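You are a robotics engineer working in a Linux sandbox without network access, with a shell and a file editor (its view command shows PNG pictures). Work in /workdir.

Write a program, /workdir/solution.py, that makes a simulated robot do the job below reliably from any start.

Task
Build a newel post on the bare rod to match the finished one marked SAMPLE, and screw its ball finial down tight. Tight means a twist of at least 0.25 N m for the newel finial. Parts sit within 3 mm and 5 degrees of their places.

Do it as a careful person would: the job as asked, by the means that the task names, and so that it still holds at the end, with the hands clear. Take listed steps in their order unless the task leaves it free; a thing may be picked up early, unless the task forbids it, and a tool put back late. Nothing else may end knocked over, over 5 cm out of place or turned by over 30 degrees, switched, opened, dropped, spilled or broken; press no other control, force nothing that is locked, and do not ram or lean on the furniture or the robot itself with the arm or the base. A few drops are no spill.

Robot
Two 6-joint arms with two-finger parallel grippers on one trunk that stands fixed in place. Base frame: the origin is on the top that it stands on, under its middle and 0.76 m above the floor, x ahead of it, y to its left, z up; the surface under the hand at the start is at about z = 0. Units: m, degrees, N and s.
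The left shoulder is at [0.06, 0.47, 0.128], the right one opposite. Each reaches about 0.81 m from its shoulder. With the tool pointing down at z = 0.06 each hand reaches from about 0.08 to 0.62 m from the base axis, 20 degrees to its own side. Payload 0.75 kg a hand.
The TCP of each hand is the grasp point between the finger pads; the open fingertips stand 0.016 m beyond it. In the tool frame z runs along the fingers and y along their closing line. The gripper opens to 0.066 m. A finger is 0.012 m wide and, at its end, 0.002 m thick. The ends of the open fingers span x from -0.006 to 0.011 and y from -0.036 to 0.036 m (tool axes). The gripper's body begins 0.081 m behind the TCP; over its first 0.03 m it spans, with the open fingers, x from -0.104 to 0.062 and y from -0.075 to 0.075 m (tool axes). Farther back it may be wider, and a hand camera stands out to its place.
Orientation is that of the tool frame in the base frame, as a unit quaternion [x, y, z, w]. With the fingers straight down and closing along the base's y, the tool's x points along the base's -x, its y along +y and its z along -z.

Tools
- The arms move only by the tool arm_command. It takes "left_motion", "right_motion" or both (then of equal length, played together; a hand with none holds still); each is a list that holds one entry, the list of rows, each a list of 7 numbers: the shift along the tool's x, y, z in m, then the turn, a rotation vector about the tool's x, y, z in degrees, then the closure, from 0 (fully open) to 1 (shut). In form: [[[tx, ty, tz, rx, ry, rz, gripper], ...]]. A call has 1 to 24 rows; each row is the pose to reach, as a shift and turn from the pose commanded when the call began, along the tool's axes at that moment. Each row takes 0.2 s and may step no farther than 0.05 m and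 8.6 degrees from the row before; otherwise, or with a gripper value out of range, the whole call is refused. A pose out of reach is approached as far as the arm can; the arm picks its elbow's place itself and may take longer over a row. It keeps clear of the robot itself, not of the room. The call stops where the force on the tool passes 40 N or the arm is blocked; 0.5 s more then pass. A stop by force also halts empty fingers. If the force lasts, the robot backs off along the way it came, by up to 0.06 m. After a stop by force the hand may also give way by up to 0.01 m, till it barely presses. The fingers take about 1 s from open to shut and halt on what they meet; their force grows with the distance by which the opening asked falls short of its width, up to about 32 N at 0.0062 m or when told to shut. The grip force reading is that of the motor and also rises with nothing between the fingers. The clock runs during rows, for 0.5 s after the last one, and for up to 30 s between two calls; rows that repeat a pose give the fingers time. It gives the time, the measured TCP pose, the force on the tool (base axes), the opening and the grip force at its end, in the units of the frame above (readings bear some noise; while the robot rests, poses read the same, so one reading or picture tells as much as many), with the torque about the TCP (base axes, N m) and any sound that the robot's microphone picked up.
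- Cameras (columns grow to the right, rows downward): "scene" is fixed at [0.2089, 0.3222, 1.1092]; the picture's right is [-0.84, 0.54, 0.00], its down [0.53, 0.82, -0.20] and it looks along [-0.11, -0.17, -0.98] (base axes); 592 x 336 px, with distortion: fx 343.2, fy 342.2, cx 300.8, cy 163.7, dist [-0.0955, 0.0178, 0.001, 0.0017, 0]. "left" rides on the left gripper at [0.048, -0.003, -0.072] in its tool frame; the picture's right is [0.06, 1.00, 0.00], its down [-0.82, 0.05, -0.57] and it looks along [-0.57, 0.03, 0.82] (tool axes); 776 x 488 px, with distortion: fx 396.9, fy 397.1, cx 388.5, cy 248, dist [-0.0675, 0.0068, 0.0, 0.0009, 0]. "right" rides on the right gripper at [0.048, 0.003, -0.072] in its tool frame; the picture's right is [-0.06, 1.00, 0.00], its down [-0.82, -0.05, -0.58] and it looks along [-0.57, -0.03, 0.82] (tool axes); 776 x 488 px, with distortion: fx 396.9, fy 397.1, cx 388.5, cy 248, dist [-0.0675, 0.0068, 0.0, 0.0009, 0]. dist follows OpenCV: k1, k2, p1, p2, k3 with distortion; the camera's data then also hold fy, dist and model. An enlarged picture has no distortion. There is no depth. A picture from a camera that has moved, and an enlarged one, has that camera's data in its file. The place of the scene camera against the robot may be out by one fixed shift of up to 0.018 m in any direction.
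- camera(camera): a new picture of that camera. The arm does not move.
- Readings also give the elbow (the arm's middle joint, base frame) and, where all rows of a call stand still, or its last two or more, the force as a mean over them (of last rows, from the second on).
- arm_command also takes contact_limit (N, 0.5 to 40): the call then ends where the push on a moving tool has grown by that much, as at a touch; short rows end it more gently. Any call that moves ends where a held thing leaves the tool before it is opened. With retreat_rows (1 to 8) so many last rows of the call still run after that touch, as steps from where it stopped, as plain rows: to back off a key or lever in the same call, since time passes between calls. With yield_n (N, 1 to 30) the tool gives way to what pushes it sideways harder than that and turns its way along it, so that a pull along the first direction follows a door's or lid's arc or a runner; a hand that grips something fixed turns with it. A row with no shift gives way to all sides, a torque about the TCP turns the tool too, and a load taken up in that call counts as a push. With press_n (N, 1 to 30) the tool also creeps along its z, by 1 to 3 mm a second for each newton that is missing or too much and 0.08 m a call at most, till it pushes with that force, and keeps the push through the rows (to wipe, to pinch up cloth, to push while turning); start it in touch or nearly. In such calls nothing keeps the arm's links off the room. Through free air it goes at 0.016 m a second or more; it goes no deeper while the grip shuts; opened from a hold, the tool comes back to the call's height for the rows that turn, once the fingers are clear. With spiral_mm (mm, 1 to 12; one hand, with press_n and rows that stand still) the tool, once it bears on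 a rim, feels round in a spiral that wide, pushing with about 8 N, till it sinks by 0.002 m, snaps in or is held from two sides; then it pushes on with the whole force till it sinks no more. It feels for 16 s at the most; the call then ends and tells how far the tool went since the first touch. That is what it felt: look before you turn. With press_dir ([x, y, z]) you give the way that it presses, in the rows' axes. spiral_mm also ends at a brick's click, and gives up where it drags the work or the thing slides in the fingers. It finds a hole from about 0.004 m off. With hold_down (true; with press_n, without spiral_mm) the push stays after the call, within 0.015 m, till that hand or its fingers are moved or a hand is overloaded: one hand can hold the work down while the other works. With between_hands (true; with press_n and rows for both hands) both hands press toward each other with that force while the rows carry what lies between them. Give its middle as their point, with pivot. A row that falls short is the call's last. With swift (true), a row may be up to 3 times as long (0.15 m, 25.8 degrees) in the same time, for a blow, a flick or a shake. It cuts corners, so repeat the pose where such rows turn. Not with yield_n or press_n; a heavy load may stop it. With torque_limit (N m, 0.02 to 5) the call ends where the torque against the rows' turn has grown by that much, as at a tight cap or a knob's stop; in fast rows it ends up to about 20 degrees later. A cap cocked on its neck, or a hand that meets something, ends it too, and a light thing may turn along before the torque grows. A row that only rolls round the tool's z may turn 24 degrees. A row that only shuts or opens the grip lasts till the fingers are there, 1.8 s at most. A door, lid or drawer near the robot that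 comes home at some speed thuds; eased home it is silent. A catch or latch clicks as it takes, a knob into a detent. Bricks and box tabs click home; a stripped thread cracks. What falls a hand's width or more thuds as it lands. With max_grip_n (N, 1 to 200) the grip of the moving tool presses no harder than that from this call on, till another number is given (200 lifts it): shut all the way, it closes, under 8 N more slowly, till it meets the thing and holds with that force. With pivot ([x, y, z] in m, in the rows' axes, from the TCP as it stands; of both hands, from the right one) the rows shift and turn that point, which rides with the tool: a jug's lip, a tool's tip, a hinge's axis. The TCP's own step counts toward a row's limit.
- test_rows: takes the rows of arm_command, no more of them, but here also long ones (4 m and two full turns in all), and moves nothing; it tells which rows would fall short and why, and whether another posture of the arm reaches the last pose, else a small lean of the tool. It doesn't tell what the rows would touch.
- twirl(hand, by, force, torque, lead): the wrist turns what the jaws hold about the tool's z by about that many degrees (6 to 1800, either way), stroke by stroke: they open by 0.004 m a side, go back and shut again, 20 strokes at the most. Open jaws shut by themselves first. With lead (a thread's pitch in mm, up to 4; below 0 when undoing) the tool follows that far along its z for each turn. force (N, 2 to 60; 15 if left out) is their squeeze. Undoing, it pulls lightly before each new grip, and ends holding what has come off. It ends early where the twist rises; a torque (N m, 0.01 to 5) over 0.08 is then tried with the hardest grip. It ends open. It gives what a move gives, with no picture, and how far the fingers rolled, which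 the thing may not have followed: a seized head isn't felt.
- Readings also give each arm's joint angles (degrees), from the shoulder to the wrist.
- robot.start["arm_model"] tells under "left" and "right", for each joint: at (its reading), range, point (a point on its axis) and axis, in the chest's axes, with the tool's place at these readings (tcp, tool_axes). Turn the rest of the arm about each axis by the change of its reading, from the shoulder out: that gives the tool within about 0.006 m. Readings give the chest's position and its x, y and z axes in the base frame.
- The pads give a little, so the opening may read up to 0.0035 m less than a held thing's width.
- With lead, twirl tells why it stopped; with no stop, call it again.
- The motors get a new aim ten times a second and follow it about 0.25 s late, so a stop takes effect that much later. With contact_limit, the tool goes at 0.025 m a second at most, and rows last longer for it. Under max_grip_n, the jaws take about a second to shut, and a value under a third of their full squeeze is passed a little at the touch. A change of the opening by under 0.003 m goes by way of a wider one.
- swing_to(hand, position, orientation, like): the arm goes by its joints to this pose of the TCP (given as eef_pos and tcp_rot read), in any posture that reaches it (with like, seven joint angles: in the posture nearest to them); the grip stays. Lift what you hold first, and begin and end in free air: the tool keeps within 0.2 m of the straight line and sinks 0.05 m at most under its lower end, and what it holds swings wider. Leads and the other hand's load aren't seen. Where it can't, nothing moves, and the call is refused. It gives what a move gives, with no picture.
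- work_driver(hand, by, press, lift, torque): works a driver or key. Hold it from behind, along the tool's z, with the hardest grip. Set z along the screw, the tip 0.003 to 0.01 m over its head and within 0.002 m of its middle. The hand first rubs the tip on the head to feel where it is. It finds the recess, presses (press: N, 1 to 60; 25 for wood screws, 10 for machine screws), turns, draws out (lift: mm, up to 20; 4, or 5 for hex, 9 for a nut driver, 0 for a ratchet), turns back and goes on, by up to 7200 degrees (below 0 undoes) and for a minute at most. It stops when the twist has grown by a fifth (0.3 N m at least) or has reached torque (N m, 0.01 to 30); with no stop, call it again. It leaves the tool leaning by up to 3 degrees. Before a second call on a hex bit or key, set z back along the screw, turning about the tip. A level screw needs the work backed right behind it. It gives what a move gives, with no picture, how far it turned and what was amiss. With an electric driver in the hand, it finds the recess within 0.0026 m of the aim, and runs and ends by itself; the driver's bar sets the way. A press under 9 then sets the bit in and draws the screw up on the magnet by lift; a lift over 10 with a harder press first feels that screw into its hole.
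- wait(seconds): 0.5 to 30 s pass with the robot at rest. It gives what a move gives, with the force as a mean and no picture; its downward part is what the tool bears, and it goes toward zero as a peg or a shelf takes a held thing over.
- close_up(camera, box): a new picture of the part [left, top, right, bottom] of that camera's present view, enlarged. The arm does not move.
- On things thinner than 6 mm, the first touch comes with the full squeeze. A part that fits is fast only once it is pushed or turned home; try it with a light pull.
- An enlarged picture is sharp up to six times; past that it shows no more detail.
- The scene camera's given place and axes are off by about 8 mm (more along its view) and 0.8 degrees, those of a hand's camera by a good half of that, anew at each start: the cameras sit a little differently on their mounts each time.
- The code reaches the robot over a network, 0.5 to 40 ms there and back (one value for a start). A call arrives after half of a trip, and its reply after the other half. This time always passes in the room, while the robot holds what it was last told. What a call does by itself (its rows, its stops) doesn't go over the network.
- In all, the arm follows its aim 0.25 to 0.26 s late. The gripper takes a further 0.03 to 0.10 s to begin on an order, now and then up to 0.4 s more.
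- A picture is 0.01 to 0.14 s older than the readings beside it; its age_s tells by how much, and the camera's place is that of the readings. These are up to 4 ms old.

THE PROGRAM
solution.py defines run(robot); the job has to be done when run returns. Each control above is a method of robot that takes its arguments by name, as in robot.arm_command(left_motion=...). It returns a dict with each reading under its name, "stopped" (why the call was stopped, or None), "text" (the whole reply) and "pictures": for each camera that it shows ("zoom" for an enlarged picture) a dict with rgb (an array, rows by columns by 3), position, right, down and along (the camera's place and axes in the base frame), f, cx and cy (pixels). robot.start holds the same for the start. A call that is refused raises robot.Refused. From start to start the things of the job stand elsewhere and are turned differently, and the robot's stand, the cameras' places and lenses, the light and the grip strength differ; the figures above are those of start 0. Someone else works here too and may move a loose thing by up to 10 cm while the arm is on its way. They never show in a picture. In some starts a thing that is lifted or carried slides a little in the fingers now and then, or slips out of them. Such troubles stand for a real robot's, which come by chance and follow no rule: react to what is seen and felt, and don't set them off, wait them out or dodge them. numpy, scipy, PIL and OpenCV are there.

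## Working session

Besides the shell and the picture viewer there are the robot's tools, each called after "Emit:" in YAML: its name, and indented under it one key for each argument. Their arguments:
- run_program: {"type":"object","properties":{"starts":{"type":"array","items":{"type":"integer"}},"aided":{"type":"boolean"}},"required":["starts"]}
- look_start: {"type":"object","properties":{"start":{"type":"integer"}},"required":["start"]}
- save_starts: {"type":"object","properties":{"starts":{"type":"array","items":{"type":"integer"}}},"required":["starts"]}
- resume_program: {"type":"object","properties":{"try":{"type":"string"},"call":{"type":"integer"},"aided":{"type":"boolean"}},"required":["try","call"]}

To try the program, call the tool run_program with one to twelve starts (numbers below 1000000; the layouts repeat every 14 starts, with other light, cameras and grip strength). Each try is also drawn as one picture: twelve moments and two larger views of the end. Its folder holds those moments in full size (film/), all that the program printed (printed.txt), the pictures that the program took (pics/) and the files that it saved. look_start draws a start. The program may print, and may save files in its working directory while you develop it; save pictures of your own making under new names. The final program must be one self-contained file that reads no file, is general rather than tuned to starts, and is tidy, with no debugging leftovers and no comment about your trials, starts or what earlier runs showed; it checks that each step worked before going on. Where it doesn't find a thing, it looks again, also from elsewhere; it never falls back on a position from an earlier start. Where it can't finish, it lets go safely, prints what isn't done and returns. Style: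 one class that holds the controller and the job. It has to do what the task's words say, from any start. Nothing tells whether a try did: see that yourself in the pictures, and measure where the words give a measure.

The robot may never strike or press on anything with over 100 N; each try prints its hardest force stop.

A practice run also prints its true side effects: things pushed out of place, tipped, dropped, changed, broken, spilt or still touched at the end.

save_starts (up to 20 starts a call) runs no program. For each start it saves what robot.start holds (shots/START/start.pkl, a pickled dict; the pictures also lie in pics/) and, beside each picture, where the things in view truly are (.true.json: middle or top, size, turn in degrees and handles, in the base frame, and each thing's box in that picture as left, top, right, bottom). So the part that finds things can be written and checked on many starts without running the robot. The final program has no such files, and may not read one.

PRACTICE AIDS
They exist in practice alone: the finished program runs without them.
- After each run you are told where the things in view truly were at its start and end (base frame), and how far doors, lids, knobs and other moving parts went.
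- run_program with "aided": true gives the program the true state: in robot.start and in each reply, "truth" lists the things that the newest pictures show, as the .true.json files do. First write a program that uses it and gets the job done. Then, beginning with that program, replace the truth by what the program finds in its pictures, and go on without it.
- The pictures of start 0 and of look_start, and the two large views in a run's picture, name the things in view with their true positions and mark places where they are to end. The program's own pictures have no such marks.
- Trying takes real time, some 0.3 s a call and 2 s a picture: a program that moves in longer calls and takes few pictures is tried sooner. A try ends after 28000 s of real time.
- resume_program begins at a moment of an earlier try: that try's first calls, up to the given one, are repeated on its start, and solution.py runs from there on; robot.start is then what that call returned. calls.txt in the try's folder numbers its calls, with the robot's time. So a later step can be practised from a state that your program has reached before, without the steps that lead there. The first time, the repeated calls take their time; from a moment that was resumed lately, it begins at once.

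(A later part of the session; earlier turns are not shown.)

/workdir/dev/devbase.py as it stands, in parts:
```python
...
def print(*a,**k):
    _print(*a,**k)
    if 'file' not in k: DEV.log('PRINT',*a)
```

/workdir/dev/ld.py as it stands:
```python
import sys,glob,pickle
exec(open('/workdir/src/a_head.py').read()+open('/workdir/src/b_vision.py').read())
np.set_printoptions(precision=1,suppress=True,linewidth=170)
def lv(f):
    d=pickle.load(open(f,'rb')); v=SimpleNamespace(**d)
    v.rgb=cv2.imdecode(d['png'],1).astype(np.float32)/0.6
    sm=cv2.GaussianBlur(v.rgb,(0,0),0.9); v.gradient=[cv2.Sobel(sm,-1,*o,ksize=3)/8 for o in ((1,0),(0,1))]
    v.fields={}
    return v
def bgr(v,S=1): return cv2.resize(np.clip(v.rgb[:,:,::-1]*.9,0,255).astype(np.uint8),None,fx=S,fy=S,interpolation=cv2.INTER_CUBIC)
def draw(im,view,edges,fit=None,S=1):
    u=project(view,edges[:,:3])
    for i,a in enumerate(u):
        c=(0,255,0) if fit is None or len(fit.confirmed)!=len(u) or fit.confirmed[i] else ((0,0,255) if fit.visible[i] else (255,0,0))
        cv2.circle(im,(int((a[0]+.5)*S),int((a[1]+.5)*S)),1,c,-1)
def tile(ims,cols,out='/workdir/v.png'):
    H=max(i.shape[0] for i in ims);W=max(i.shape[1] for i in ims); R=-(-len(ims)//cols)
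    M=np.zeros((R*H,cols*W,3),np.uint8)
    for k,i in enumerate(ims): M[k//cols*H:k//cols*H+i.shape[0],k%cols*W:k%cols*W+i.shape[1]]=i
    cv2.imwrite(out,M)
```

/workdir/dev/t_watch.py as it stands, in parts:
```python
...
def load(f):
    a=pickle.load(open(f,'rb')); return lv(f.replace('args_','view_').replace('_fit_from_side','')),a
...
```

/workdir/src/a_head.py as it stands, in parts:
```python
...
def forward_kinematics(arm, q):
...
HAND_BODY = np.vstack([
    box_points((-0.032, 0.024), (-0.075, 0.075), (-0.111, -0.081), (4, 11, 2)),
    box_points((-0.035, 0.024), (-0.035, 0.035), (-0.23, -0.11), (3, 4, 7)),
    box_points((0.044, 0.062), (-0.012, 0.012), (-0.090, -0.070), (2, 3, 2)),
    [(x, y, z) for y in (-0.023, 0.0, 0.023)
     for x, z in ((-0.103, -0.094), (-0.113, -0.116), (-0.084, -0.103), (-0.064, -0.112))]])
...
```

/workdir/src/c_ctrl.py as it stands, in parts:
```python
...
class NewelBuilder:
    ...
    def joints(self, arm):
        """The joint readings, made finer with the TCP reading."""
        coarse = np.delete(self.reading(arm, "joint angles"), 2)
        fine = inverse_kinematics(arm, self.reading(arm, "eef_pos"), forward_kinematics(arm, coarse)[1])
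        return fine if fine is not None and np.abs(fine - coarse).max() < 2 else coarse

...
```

View /workdir/v.png

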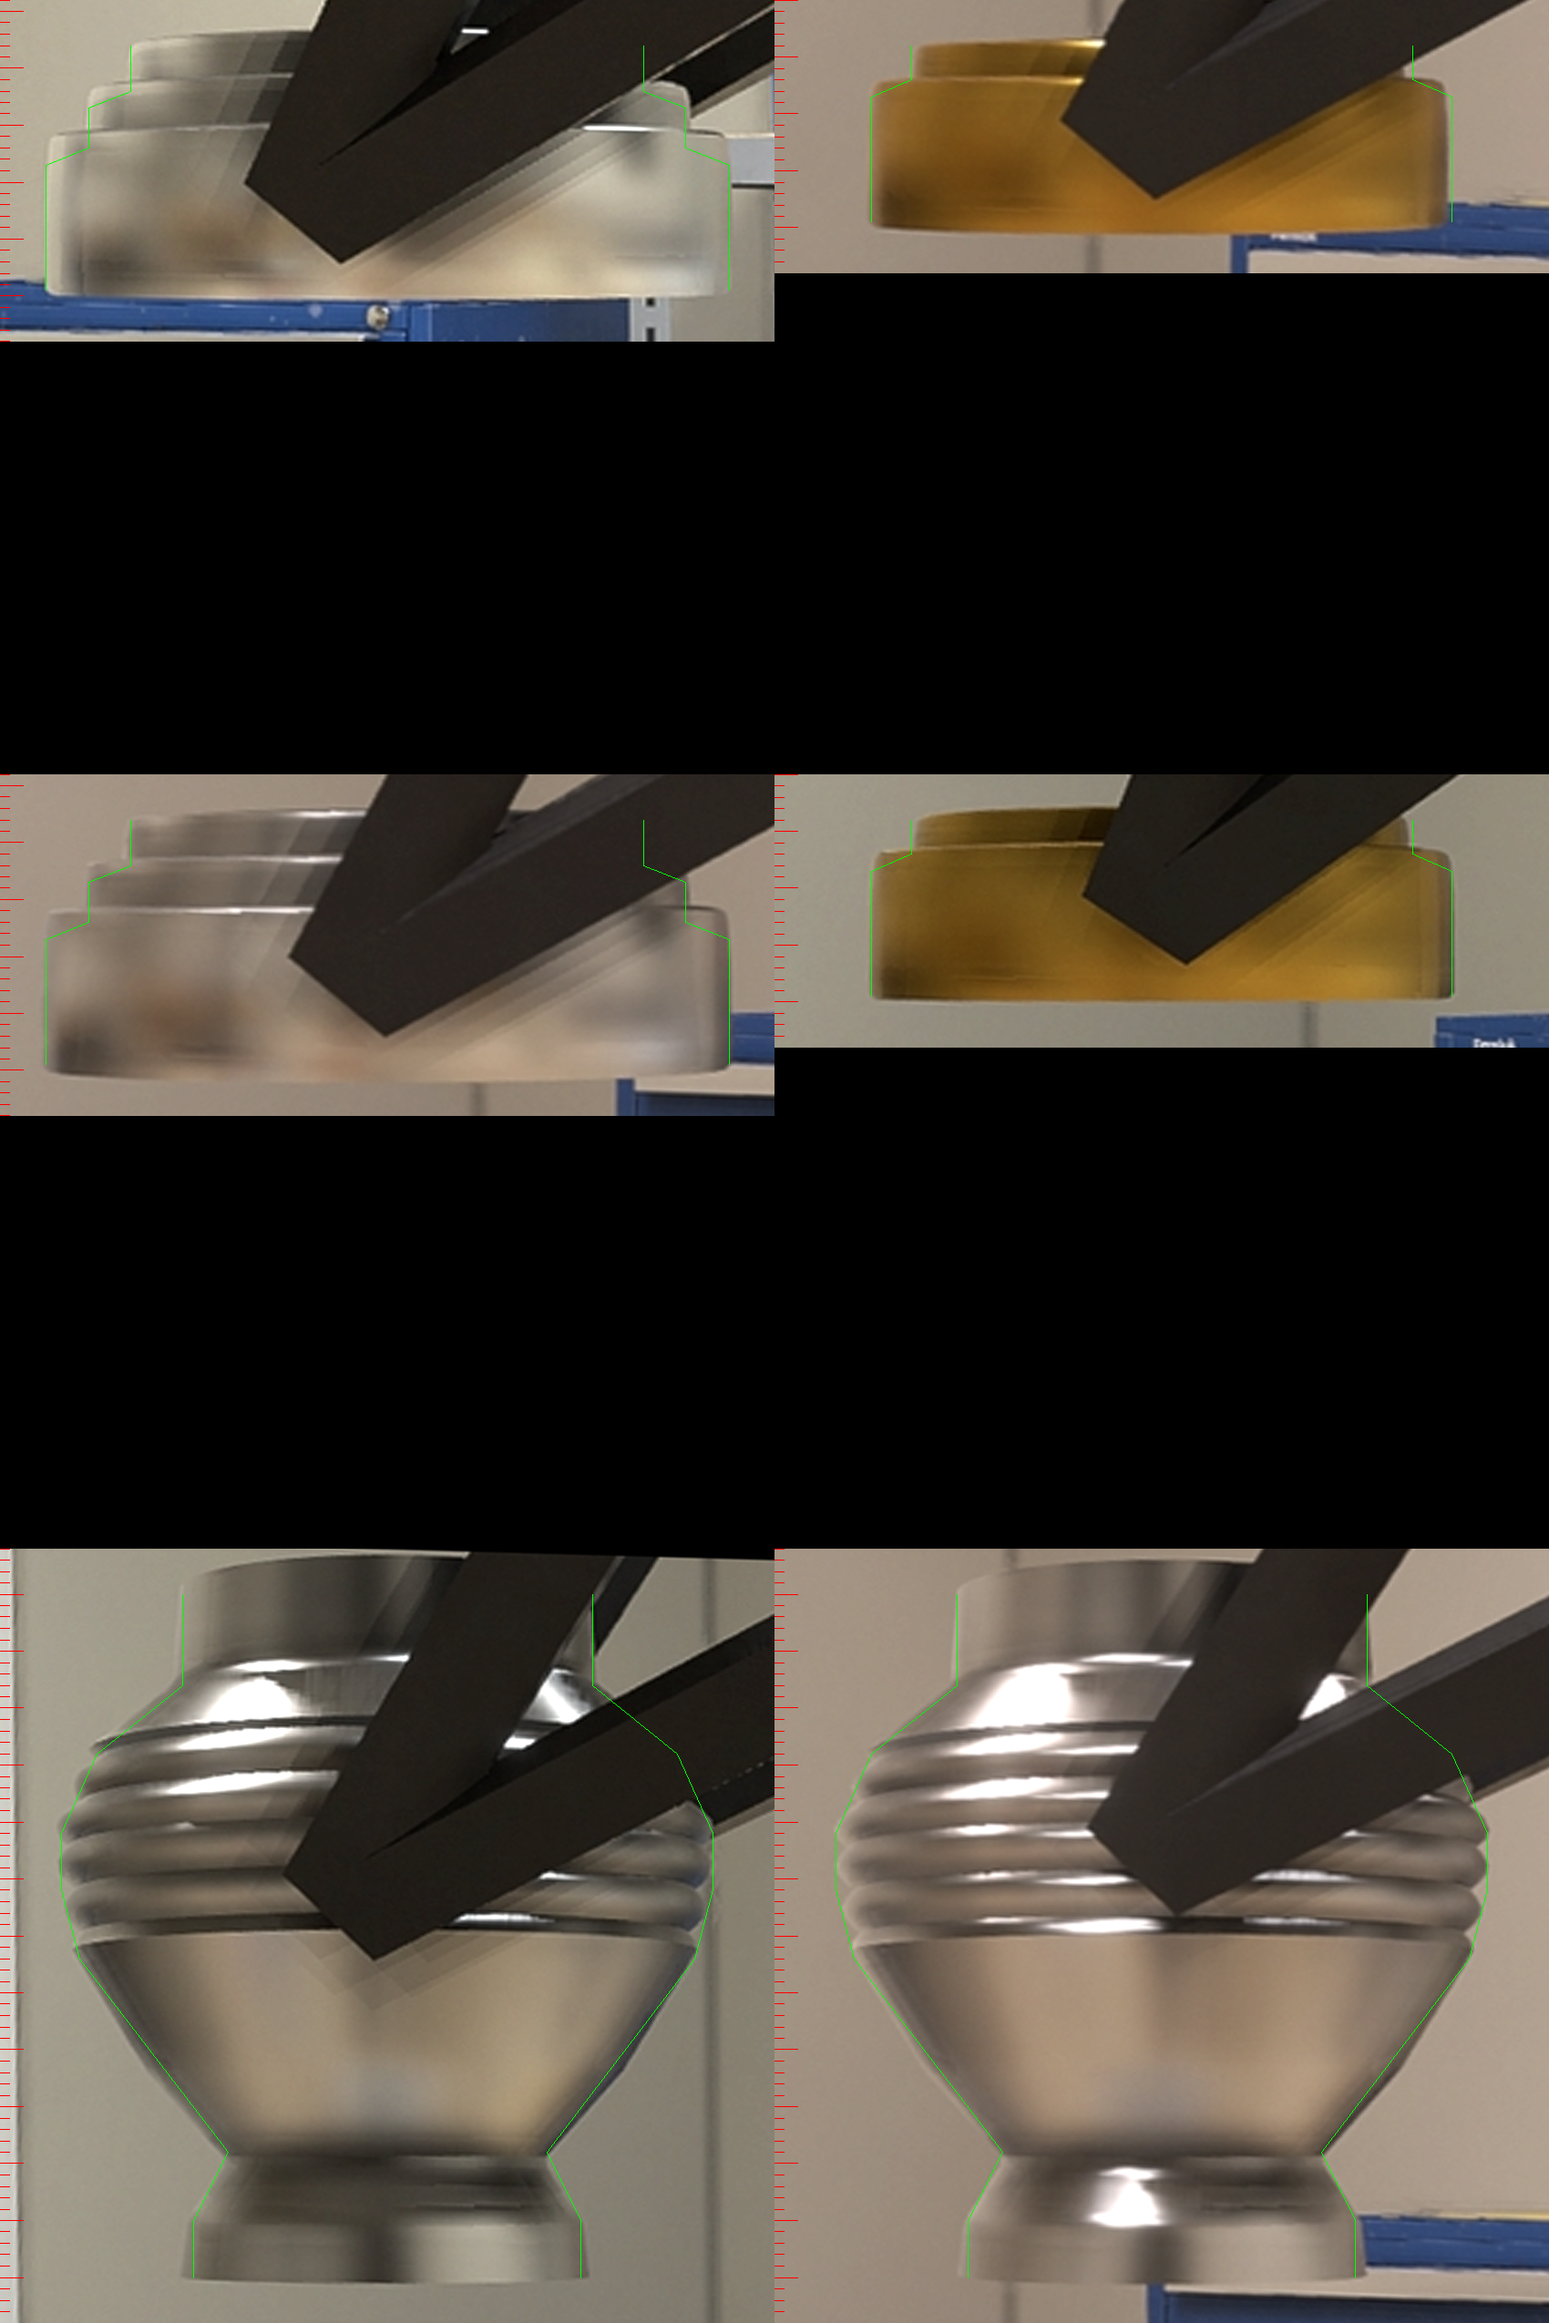

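```bash
cd /workdir && cat > /tmp/a.py <<'E'
exec(open('/workdir/dev/ld.py').read())
arm=SimpleNamespace(sense=1,shoulder=np.array([.06,.47,.128]))
for r in ('020_start1','020_start2'):
    bad=[l.split()[0] for l in open(f'runs/{r}/dev.log') if 'out of reach' in l]
    for l in open(f'runs/{r}/joints.log'):
        w=l.split()
        if w[0] in bad or (w[1]=='l' and float(w[19])>155):
            c=np.array(w[11:17],float); q=np.array(w[17:23],float); out=[]
            for x in (q,c):
                p,R=forward_kinematics(arm,x); wr=p-.2*R[:,2]-arm.shoulder; b=HAND_BODY@R.T+p-arm.shoulder; d=p+R@[-.09,0,-.105]-arm.shoulder
                out.append('wrist r %.0f z %.0f d %.0f body r %.0f d405 %.0f %.0f'%(1e3*np.hypot(*wr[:2]),1e3*wr[2],1e3*np.linalg.norm(wr),1e3*np.hypot(*b[:,:2].T).min(),1e3*np.hypot(*d[:2]),1e3*d[2]))
            print(w[0],'BAD' if w[0] in bad else 'ok ',q,out[0],'| cmd',out[1])
E
python3 /tmp/a.py; python3 - <<'E'
import pickle
s=pickle.load(open('/workdir/shots/0/start.pkl','rb')); print(s['arm_model']['left'])
E
```

```text
295 ok  [ 54.1 -29.4 158.   62.1  44.7  75.2] wrist r 140 z 104 d 174 body r 90 d405 142 -27 | cmd wrist r 141 z 102 d 174 body r 90 d405 142 -28
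297 BAD [ 54.3 -27.3 158.8  64.7  43.3  71.6] wrist r 140 z 95 d 170 body r 90 d405 143 -36 | cmd wrist r 141 z 78 d 161 body r 90 d405 142 -53
298 ok  [ 54.3 -27.3 158.9  64.8  43.2  71.5] wrist r 140 z 95 d 169 body r 90 d405 143 -36 | cmd wrist r 141 z 78 d 161 body r 90 d405 142 -53
309 ok  [ 54.9 -31.8 158.7  58.   44.1  79.9] wrist r 133 z 106 d 170 body r 82 d405 133 -24 | cmd wrist r 134 z 89 d 161 body r 83 d405 133 -42
311 BAD [ 55.  -31.1 159.2  58.4  43.5  79.1] wrist r 132 z 103 d 168 body r 82 d405 132 -28 | cmd wrist r 135 z 63 d 149 body r 84 d405 132 -68
312 ok  [ 55.1 -31.1 159.3  58.4  43.3  79.2] wrist r 132 z 102 d 167 body r 82 d405 132 -28 | cmd wrist r 135 z 63 d 149 body r 84 d405 132 -68
323 ok  [ 54.6 -34.8 159.7  52.3  45.4  85.8] wrist r 124 z 109 d 165 body r 74 d405 120 -22 | cmd wrist r 127 z 69 d 144 body r 75 d405 121 -61
325 BAD [ 55.2 -36.8 162.   47.8  45.3  90.6] wrist r 113 z 103 d 153 body r 63 d405 103 -27 | cmd wrist r 121 z 48 d 130 body r 70 d405 113 -82
327 BAD [ 55.6 -43.5 162.   39.3  51.9 100.7] wrist r 101 z 116 d 153 body r 51 d405 84 -13 | cmd wrist r 122 z 34 d 127 body r 71 d405 113 -96
328 ok  [ 55.5 -43.6 162.   39.2  52.2 100.7] wrist r 100 z 116 d 153 body r 51 d405 83 -13 | cmd wrist r 122 z 34 d 127 body r 71 d405 113 -96
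117 ok  [ 17.  -12.7 155.1  49.8  63.4  37.2] wrist r 176 z 68 d 189 body r 96 d405 181 -62 | cmd wrist r 175 z 66 d 187 body r 94 d405 178 -65
325 ok  [ 44.3 -21.9 155.5  69.3  38.1  69.6] wrist r 161 z 94 d 186 body r 108 d405 167 -37 | cmd wrist r 160 z 91 d 184 body r 106 d405 163 -40
327 ok  [ 44.4 -17.5 157.5  77.4  35.7  59.5] wrist r 160 z 74 d 176 body r 106 d405 166 -56 | cmd wrist r 159 z 72 d 175 body r 106 d405 163 -59
329 ok  [ 44.7 -17.4 157.3  77.   35.3  59.9] wrist r 161 z 75 d 177 body r 107 d405 166 -56 | cmd wrist r 164 z 75 d 181 body r 110 d405 169 -55
330 ok  [ 44.4 -17.1 156.9  76.5  35.8  60.1] wrist r 163 z 75 d 179 body r 110 d405 168 -55 | cmd wrist r 164 z 75 d 181 body r 110 d405 169 -55
367 ok  [ 55.2 -29.7 157.9  60.6  46.5  72.8] wrist r 139 z 105 d 174 body r 92 d405 144 -26 | cmd wrist r 140 z 102 d 173 body r 93 d405 143 -28
369 BAD [ 54.8 -26.4 159.2  64.7  44.4  66.8] wrist r 140 z 91 d 167 body r 93 d405 145 -39 | cmd wrist r 139 z 79 d 160 body r 92 d405 143 -52
370 ok  [ 54.7 -26.3 159.4  64.9  44.4  66.5] wrist r 140 z 91 d 167 body r 93 d405 145 -40 | cmd wrist r 139 z 79 d 160 body r 92 d405 143 -52
381 ok  [ 54.7 -31.5 158.1  58.1  47.6  75.3] wrist r 135 z 108 d 173 body r 88 d405 139 -23 | cmd wrist r 135 z 94 d 164 body r 88 d405 137 -37
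383 BAD [ 54.4 -30.2 159.4  59.5  46.3  73. ] wrist r 133 z 100 d 166 body r 87 d405 136 -31 | cmd wrist r 135 z 69 d 151 body r 87 d405 136 -62
384 ok  [ 54.5 -30.2 159.5  59.6  46.2  72.9] wrist r 133 z 99 d 166 body r 86 d405 135 -31 | cmd wrist r 135 z 69 d 151 body r 87 d405 136 -62
395 ok  [ 54.9 -34.6 159.1  53.6  48.   80.6] wrist r 126 z 111 d 168 body r 79 d405 127 -20 | cmd wrist r 127 z 79 d 150 body r 80 d405 128 -52
397 BAD [ 54.3 -35.  161.1  51.5  48.   81.7] wrist r 119 z 103 d 158 body r 73 d405 115 -27 | cmd wrist r 123 z 57 d 136 body r 76 d405 122 -74
398 ok  [ 54.2 -35.  161.2  51.5  48.1  81.7] wrist r 119 z 103 d 158 body r 73 d405 115 -27 | cmd wrist r 123 z 57 d 136 body r 76 d405 122 -74
409 ok  [ 54.  -41.8 161.   46.6  51.5  87.5] wrist r 106 z 117 d 158 body r 62 d405 105 -13 | cmd wrist r 114 z 68 d 132 body r 68 d405 113 -63
411 BAD [ 53.3 -47.6 162.9  41.   55.5  93.1] wrist r 90 z 118 d 149 body r 47 d405 85 -11 | cmd wrist r 113 z 50 d 123 body r 67 d405 112 -80
412 ok  [ 53.1 -47.8 162.9  40.9  55.8  93.5] wrist r 90 z 118 d 149 body r 47 d405 84 -11 | cmd wrist r 113 z 50 d 123 body r 67 d405 112 -80
{'at': [11.91, -7.69, 0.0, 81.9, 0.06, 106.34, 11.84], 'range': [[-175.0, 175.0], [-104.0, 70.0], [0.0, 0.0], [2.0, 178.0], [-175.0, 175.0], [-105.0, 126.0], [-175.0, 175.0]], 'point': [[0.06, 0.47, -0.048], [0.06, 0.47, 0.0], [0.06, 0.47, 0.0], [0.0785, 0.4661, 0.3053], [0.2668, 0.4264, 0.3597], [0.3609, 0.4065, 0.387], [0.3599, 0.4066, 0.2822]], 'axis': [[0.0, 0.0, -1.0], [0.2064, 0.9785, 0.0], [0.0, 0.0, 0.0], [0.2064, 0.9785, 0.0], [-0.9415, 0.1986, -0.2722], [0.2066, 0.9784, -0.001], [0.0096, -0.001, 1.0]], 'slides': [False, False, False, False, False, False, False], 'tcp': [0.3591, 0.4067, 0.1872], 'tool_axes': [[-1.0, 0.0006, 0.0088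], [0.0006, 1.0, 0.001], [-0.0088, 0.001, -1.0]]}
```

```bash
cd /workdir && wc -l src/*.py dev/*.py && cat src/a_head.py
```

```text
   239 src/a_head.py
   474 src/b_vision.py
   309 src/c_ctrl.py
   329 src/d_job.py
     3 src/z_tail.py
    75 dev/devbase.py
    16 dev/e1.py
    24 dev/e10.py
    39 dev/e11.py
    11 dev/e12.py
     5 dev/e13.py
    17 dev/e2.py
    24 dev/e3.py
    14 dev/e4.py
    19 dev/e5.py
    74 dev/e6.py
    13 dev/e7.py
    25 dev/e8.py
    42 dev/e9.py
    10 dev/ed.py
    29 dev/errm.py
    31 dev/fing.py
    36 dev/geo.py
    73 dev/kin.py
    30 dev/lag.py
     8 dev/lag2.py
    16 dev/lag3.py
    20 dev/ld.py
    11 dev/mont.py
    12 dev/t_fing.py
    14 dev/t_hand.py
    18 dev/t_loc.py
     9 dev/t_ov.py
    20 dev/t_pick.py
    11 dev/t_post.py
    16 dev/t_post2.py
    13 dev/t_prof.py
    19 dev/t_samp.py
    17 dev/t_side.py
    16 dev/t_surv.py
    20 dev/t_surv2.py
    22 dev/t_vis.py
    13 dev/t_watch.py
    84 dev/vis0.py
  2320 total
"""Build a newel post on the bare rod to match the sample, and screw its finial tight.

One hand carries the parts with its fingers leaning, so that its camera looks straight down
and the rod passes the gripper while a part is lowered to its seat. The hand that reaches
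over the rod upright then turns the finial down. Lengths are in metres, angles in degrees.
"""
import functools
import itertools
from types import SimpleNamespace

import cv2
import numpy as np
from scipy.optimize import least_squares, linear_sum_assignment
from scipy.spatial.distance import cdist
from scipy.spatial.transform import Rotation

UP = np.array([0.0, 0.0, 1.0])

# The arm: link lengths, joint ranges, and how far a joint rests from its command.
ELBOW_OFFSET, UPPER_ARM, FOREARM, WRIST_TO_TCP, LINK_RADIUS = 0.06, 0.30, 0.30, 0.20, 0.033
JOINT_LOW = np.array([-175.0, -104.0, 2.0, -175.0, -105.0, -175.0])
JOINT_HIGH = np.array([175.0, 70.0, 178.0, 175.0, 126.0, 175.0])
JOINT_PLAY = np.array([0.13, 0.92, 0.50, 0.13, 0.20, 0.18])
JOINT_SAG = np.array([0.0, -1.13, -0.45, 0.0, 0.0, 0.0])
JOINT_SCATTER = np.array([0.09, 0.14, 0.21, 0.16, 0.18, 0.14])
SAG_PER_METRE = np.array([0.2, 3.0, 2.0, 1.0, 1.0, 1.0])
FULL_OPENING = 0.066
PAD_X = 0.0025
PINCH = np.array([PAD_X, 0.0, 0.009])

# The robot's own mast and arm bases, as upright cylinders (x, y, radius, top).
ROBOT_POSTS = [(0.0, 0.0, 0.05, 0.04), (0.0, 0.0, 0.035, 0.09), (0.0, 0.0, 0.022, 1.0),
               (0.06, 0.47, 0.105, 0.025), (0.06, 0.47, 0.075, 0.16),
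               (0.06, -0.47, 0.105, 0.025), (0.06, -0.47, 0.075, 0.16)]

# Outline of a fingertip in tool axes (y from the inner face), as the hand camera sees it.
FINGER_OUTLINE = np.array([[0.0147, 0.0050, -0.010], [0.0077, 0.0002, 0.016],
                           [-0.0027, 0.0002, 0.016], [-0.0096, 0.0019, -0.006]])

# The foot plate with its rod, and the board that the parts wait on.
PLATE_HALF, PLATE_TOP, BOLT_OFFSET, BOLT_RADIUS = 0.07, 0.008, 0.0542, 0.0054
ROD_RADIUS, ROD_TIP_RADIUS, ROD_TOP, TIP_POINTS = 0.005, 0.004, 0.237, 24
BOARD_TOP, BORE_RIM, POST_RADIUS = 0.015, 0.0075, 0.03
THREAD_PITCH, TIGHT_TORQUE = 0.0015, 0.25

# The lean of the fingers that lets the rod pass the gripper, and a height that clears both posts.
THREADING_LEAN, CLEAR_HEIGHT = 44, 0.36
ATTEMPTS = 6

# Lengths of confirmed edge that hint at a part, and that leave no doubt of it.
FAINT, PLAIN = 0.035, 0.07

# Where a hand looks for things on its own side of the bench, the nearest place first.
SEARCH_SPOTS = [(0.12, 0.17), (0.14, 0.28), (0.2, 0.05), (0.26, 0.22), (0.06, 0.14), (0.3, 0.0)]


def turned_part(outline, circles, grip, brass=False):
    """A part of revolution: outline and crisp circles as (radius, height), and where to hold it."""
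    outline = np.array(outline, float)
    return SimpleNamespace(outline=outline, circles=circles, grip=grip, brass=brass,
                           radius=outline[:, 0].max(), height=outline[-1, 1])


def arc(radius, half_height, middle, low, high):
    """Outline of a rounded body between two heights."""
    z = np.linspace(low, high, 17)
    return list(zip(radius * np.sqrt(np.maximum(1 - ((z - middle) / half_height) ** 2, 0)), z))


FINIAL = "finial"
PARTS = {
    "foot cover": turned_part(
        [(0.030, 0.0005), (0.030, 0.0115), (0.0262, 0.013), (0.0262, 0.0165), (0.0225, 0.018),
         (0.0225, 0.022)], [(BORE_RIM, 0.022), (0.0222, 0.022), (0.026, 0.017)], 0.009),
    "tube": turned_part(
        [(0.019, 0.0), (0.019, 0.055)], [(BORE_RIM, 0.055), (0.019, 0.055)], 0.035),
    "collar": turned_part(
        [(0.0255, 0.0005), (0.0255, 0.0115), (0.022, 0.013), (0.022, 0.016)],
        [(BORE_RIM, 0.016), (0.0215, 0.016)], 0.009, brass=True),
    "urn": turned_part(
        [(0.017, 0.0), (0.017, 0.005), (0.014, 0.011), (0.027, 0.028), (0.0286, 0.034),
         (0.0286, 0.039), (0.0255, 0.046), (0.018, 0.052), (0.018, 0.060)],
        [(BORE_RIM, 0.060), (0.018, 0.060)], 0.037),
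    "bead": turned_part(
        arc(0.0266, 0.0266, 0.023, 0.0, 0.046), [(BORE_RIM, 0.046)], 0.023, brass=True),
    "neck ring": turned_part(
        [(0.022, 0.0005), (0.022, 0.0115), (0.0185, 0.013), (0.0185, 0.016)],
        [(BORE_RIM, 0.016), (0.018, 0.016)], 0.009),
    FINIAL: turned_part(
        [(0.015, 0.0), (0.015, 0.007), (0.0122, 0.008)] + arc(0.0235, 0.0235, 0.0355, 0.015, 0.059),
        [], 0.0355),
}


def top_of(stack):
    """The height that these parts come to on the plate."""
    return PLATE_TOP + sum(PARTS[name].height for name in stack)


def stacked(stack):
    """The rod with these parts on it, from the plate up, as one part."""
    outlines = [PARTS[name].outline * [1, 0.9999] + [0, top_of(stack[:i])] for i, name in enumerate(stack)]
    if FINIAL not in stack:
        outlines.append([(ROD_RADIUS, top_of(stack)), (ROD_RADIUS, ROD_TOP)])
    return turned_part(np.vstack(outlines), [], 0.0)


# ---------------------------------------------------------------- geometry

def turn(axis, degrees):
    """The rotation matrix about the x, y or z axis."""
    i, j = {"x": (1, 2), "y": (2, 0), "z": (0, 1)}[axis]
    matrix = np.eye(3)
    matrix[i, i] = matrix[j, j] = np.cos(np.radians(degrees))
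    matrix[j, i] = np.sin(np.radians(degrees))
    matrix[i, j] = -matrix[j, i]
    return matrix


def from_rotvec(degrees):
    return Rotation.from_rotvec(degrees, degrees=True).as_matrix()


def to_rotvec(matrix):
    return Rotation.from_matrix(matrix).as_rotvec(degrees=True)


def unit(vector):
    return vector / (np.linalg.norm(vector, axis=-1, keepdims=True) + 1e-12)


def heading(azimuth):
    return np.array([np.cos(np.radians(azimuth)), np.sin(np.radians(azimuth)), 0.0])


def bearing(vector):
    return np.degrees(np.arctan2(vector[1], vector[0]))


def fan(step, widest):
    """Angles to both sides of 0, the smallest first."""
    return sorted(range(-widest, widest + 1, step), key=abs)


def straight_line(start, end, step, angle):
    """Poses on the straight way between two poses, at most this step and this angle apart."""
    spin = to_rotvec(start[1].T @ end[1])
    count = int(max(np.linalg.norm(end[0] - start[0]) / step, np.linalg.norm(spin) / angle)) + 1
    return [(start[0] + (end[0] - start[0]) * t, start[1] @ from_rotvec(spin * t))
            for t in np.arange(1, count + 1) / count]


def leaning_tool(azimuth, lean):
    """Tool axes with level jaws, the fingers leaning toward the azimuth and the camera on top."""
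    return turn("z", azimuth) @ turn("y", 180 - lean) @ turn("z", 180)


def tool_angles(tool):
    """The azimuth and the lean of a tool with level jaws."""
    azimuth = bearing(np.cross(UP, tool[:, 1]))
    return azimuth, np.degrees(np.arctan2(tool[:, 2] @ heading(azimuth), -tool[2, 2]))


def forward_kinematics(arm, q):
    axes = turn("z", arm.sense * q[0]) @ turn("y", q[1])
    point = arm.shoulder + axes @ [ELBOW_OFFSET, 0, UPPER_ARM]
    axes = axes @ turn("y", q[2])
    point = point + FOREARM * axes[:, 2]
    axes = axes @ turn("z", arm.sense * q[3]) @ turn("y", q[4]) @ turn("z", arm.sense * q[5])
    return point + WRIST_TO_TCP * axes[:, 2], axes


def inverse_kinematics(arm, point, axes, margin=0.0):
    """Joint angles with the wrist bent forward, or None where the pose is out of reach."""
    wrist = point - WRIST_TO_TCP * axes[:, 2] - arm.shoulder
    reach, upper = np.linalg.norm(wrist), np.hypot(ELBOW_OFFSET, UPPER_ARM)
    if reach > upper + FOREARM - 0.001 - 0.002 * margin:
        return None
    crook = np.degrees(np.arctan2(ELBOW_OFFSET, UPPER_ARM))
    at_shoulder = np.degrees(np.arccos((upper**2 + reach**2 - FOREARM**2) / (2 * upper * reach)))
    at_elbow = np.degrees(np.arccos((upper**2 + FOREARM**2 - reach**2) / (2 * upper * FOREARM)))
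    waist = bearing(wrist)
    shoulder = np.degrees(np.arctan2(np.hypot(*wrist[:2]), wrist[2])) - at_shoulder - crook
    elbow = 180 - at_elbow + crook
    rest = (turn("z", waist) @ turn("y", shoulder + elbow)).T @ axes
    q = np.array([arm.sense * waist, shoulder, elbow, arm.sense * bearing(rest[:, 2]),
                  np.degrees(np.arccos(np.clip(rest[2, 2], -1, 1))),
                  arm.sense * bearing([-rest[2, 0], rest[2, 1]])])
    return q if np.all(q > JOINT_LOW + margin) and np.all(q < JOINT_HIGH - margin) else None


def box_points(x, y, z, counts):
    grids = [np.linspace(*span, count) for span, count in zip((x, y, z), counts)]
    return np.stack(np.meshgrid(*grids), -1).reshape(-1, 3)


def surface_points(part):
    """Points on a cylinder round the part, in its own axes."""
    return np.array([part.radius * heading(angle) + height * UP
                     for angle in range(0, 360, 30) for height in (0, part.height)])


@functools.cache
def finger_points(opening):
    """Points over both fingers, in tool axes."""
    points = [(x, side * (opening / 2 + y), 0.016 - 0.068 * t)
              for t in np.linspace(0, 1, 9) for side in (-1, 1)
              for x in (-0.003 - 0.023 * t, PAD_X, 0.008 + 0.020 * t)
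              for y in (0.004 * t, 0.003 + 0.010 * t + 0.014 * t * t)]
    roots = [box_points((-0.022, 0.022), (side * opening / 2, side * (opening / 2 + 0.028)),
                        (-0.081, -0.05), (3, 3, 3)) for side in (-1, 1)]
    return np.vstack([points] + roots)


HAND_BODY = np.vstack([
    box_points((-0.032, 0.024), (-0.075, 0.075), (-0.111, -0.081), (4, 11, 2)),
    box_points((-0.035, 0.024), (-0.035, 0.035), (-0.23, -0.11), (3, 4, 7)),
    box_points((0.044, 0.062), (-0.012, 0.012), (-0.090, -0.070), (2, 3, 2)),
    [(x, y, z) for y in (-0.023, 0.0, 0.023)
     for x, z in ((-0.103, -0.094), (-0.113, -0.116), (-0.084, -0.103), (-0.064, -0.112))]])


def link_points(arm, q):
    """Points along the middle of the upper arm and the forearm."""
    upper = turn("z", arm.sense * q[0]) @ turn("y", q[1])
    elbow = arm.shoulder + upper @ [ELBOW_OFFSET, 0, UPPER_ARM]
    return np.vstack([arm.shoulder + np.outer(np.linspace(0.15, UPPER_ARM, 6), upper[:, 2]),
                      elbow + np.outer(np.linspace(0, FOREARM, 11), (upper @ turn("y", q[2]))[:, 2])])


def gap_to_posts(points, posts):
    """Least distance from the points to upright cylinders given as (x, y, radius, top)."""
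    posts = np.asarray(posts, float)
    sideways = np.linalg.norm(points[:, None, :2] - posts[:, :2], axis=2) - posts[:, 2]
    above = points[:, 2:] - posts[:, 3]
    outside = np.hypot(np.maximum(sideways, 0), np.maximum(above, 0))
    return (outside + np.minimum(np.maximum(sideways, above), 0)).min()
```

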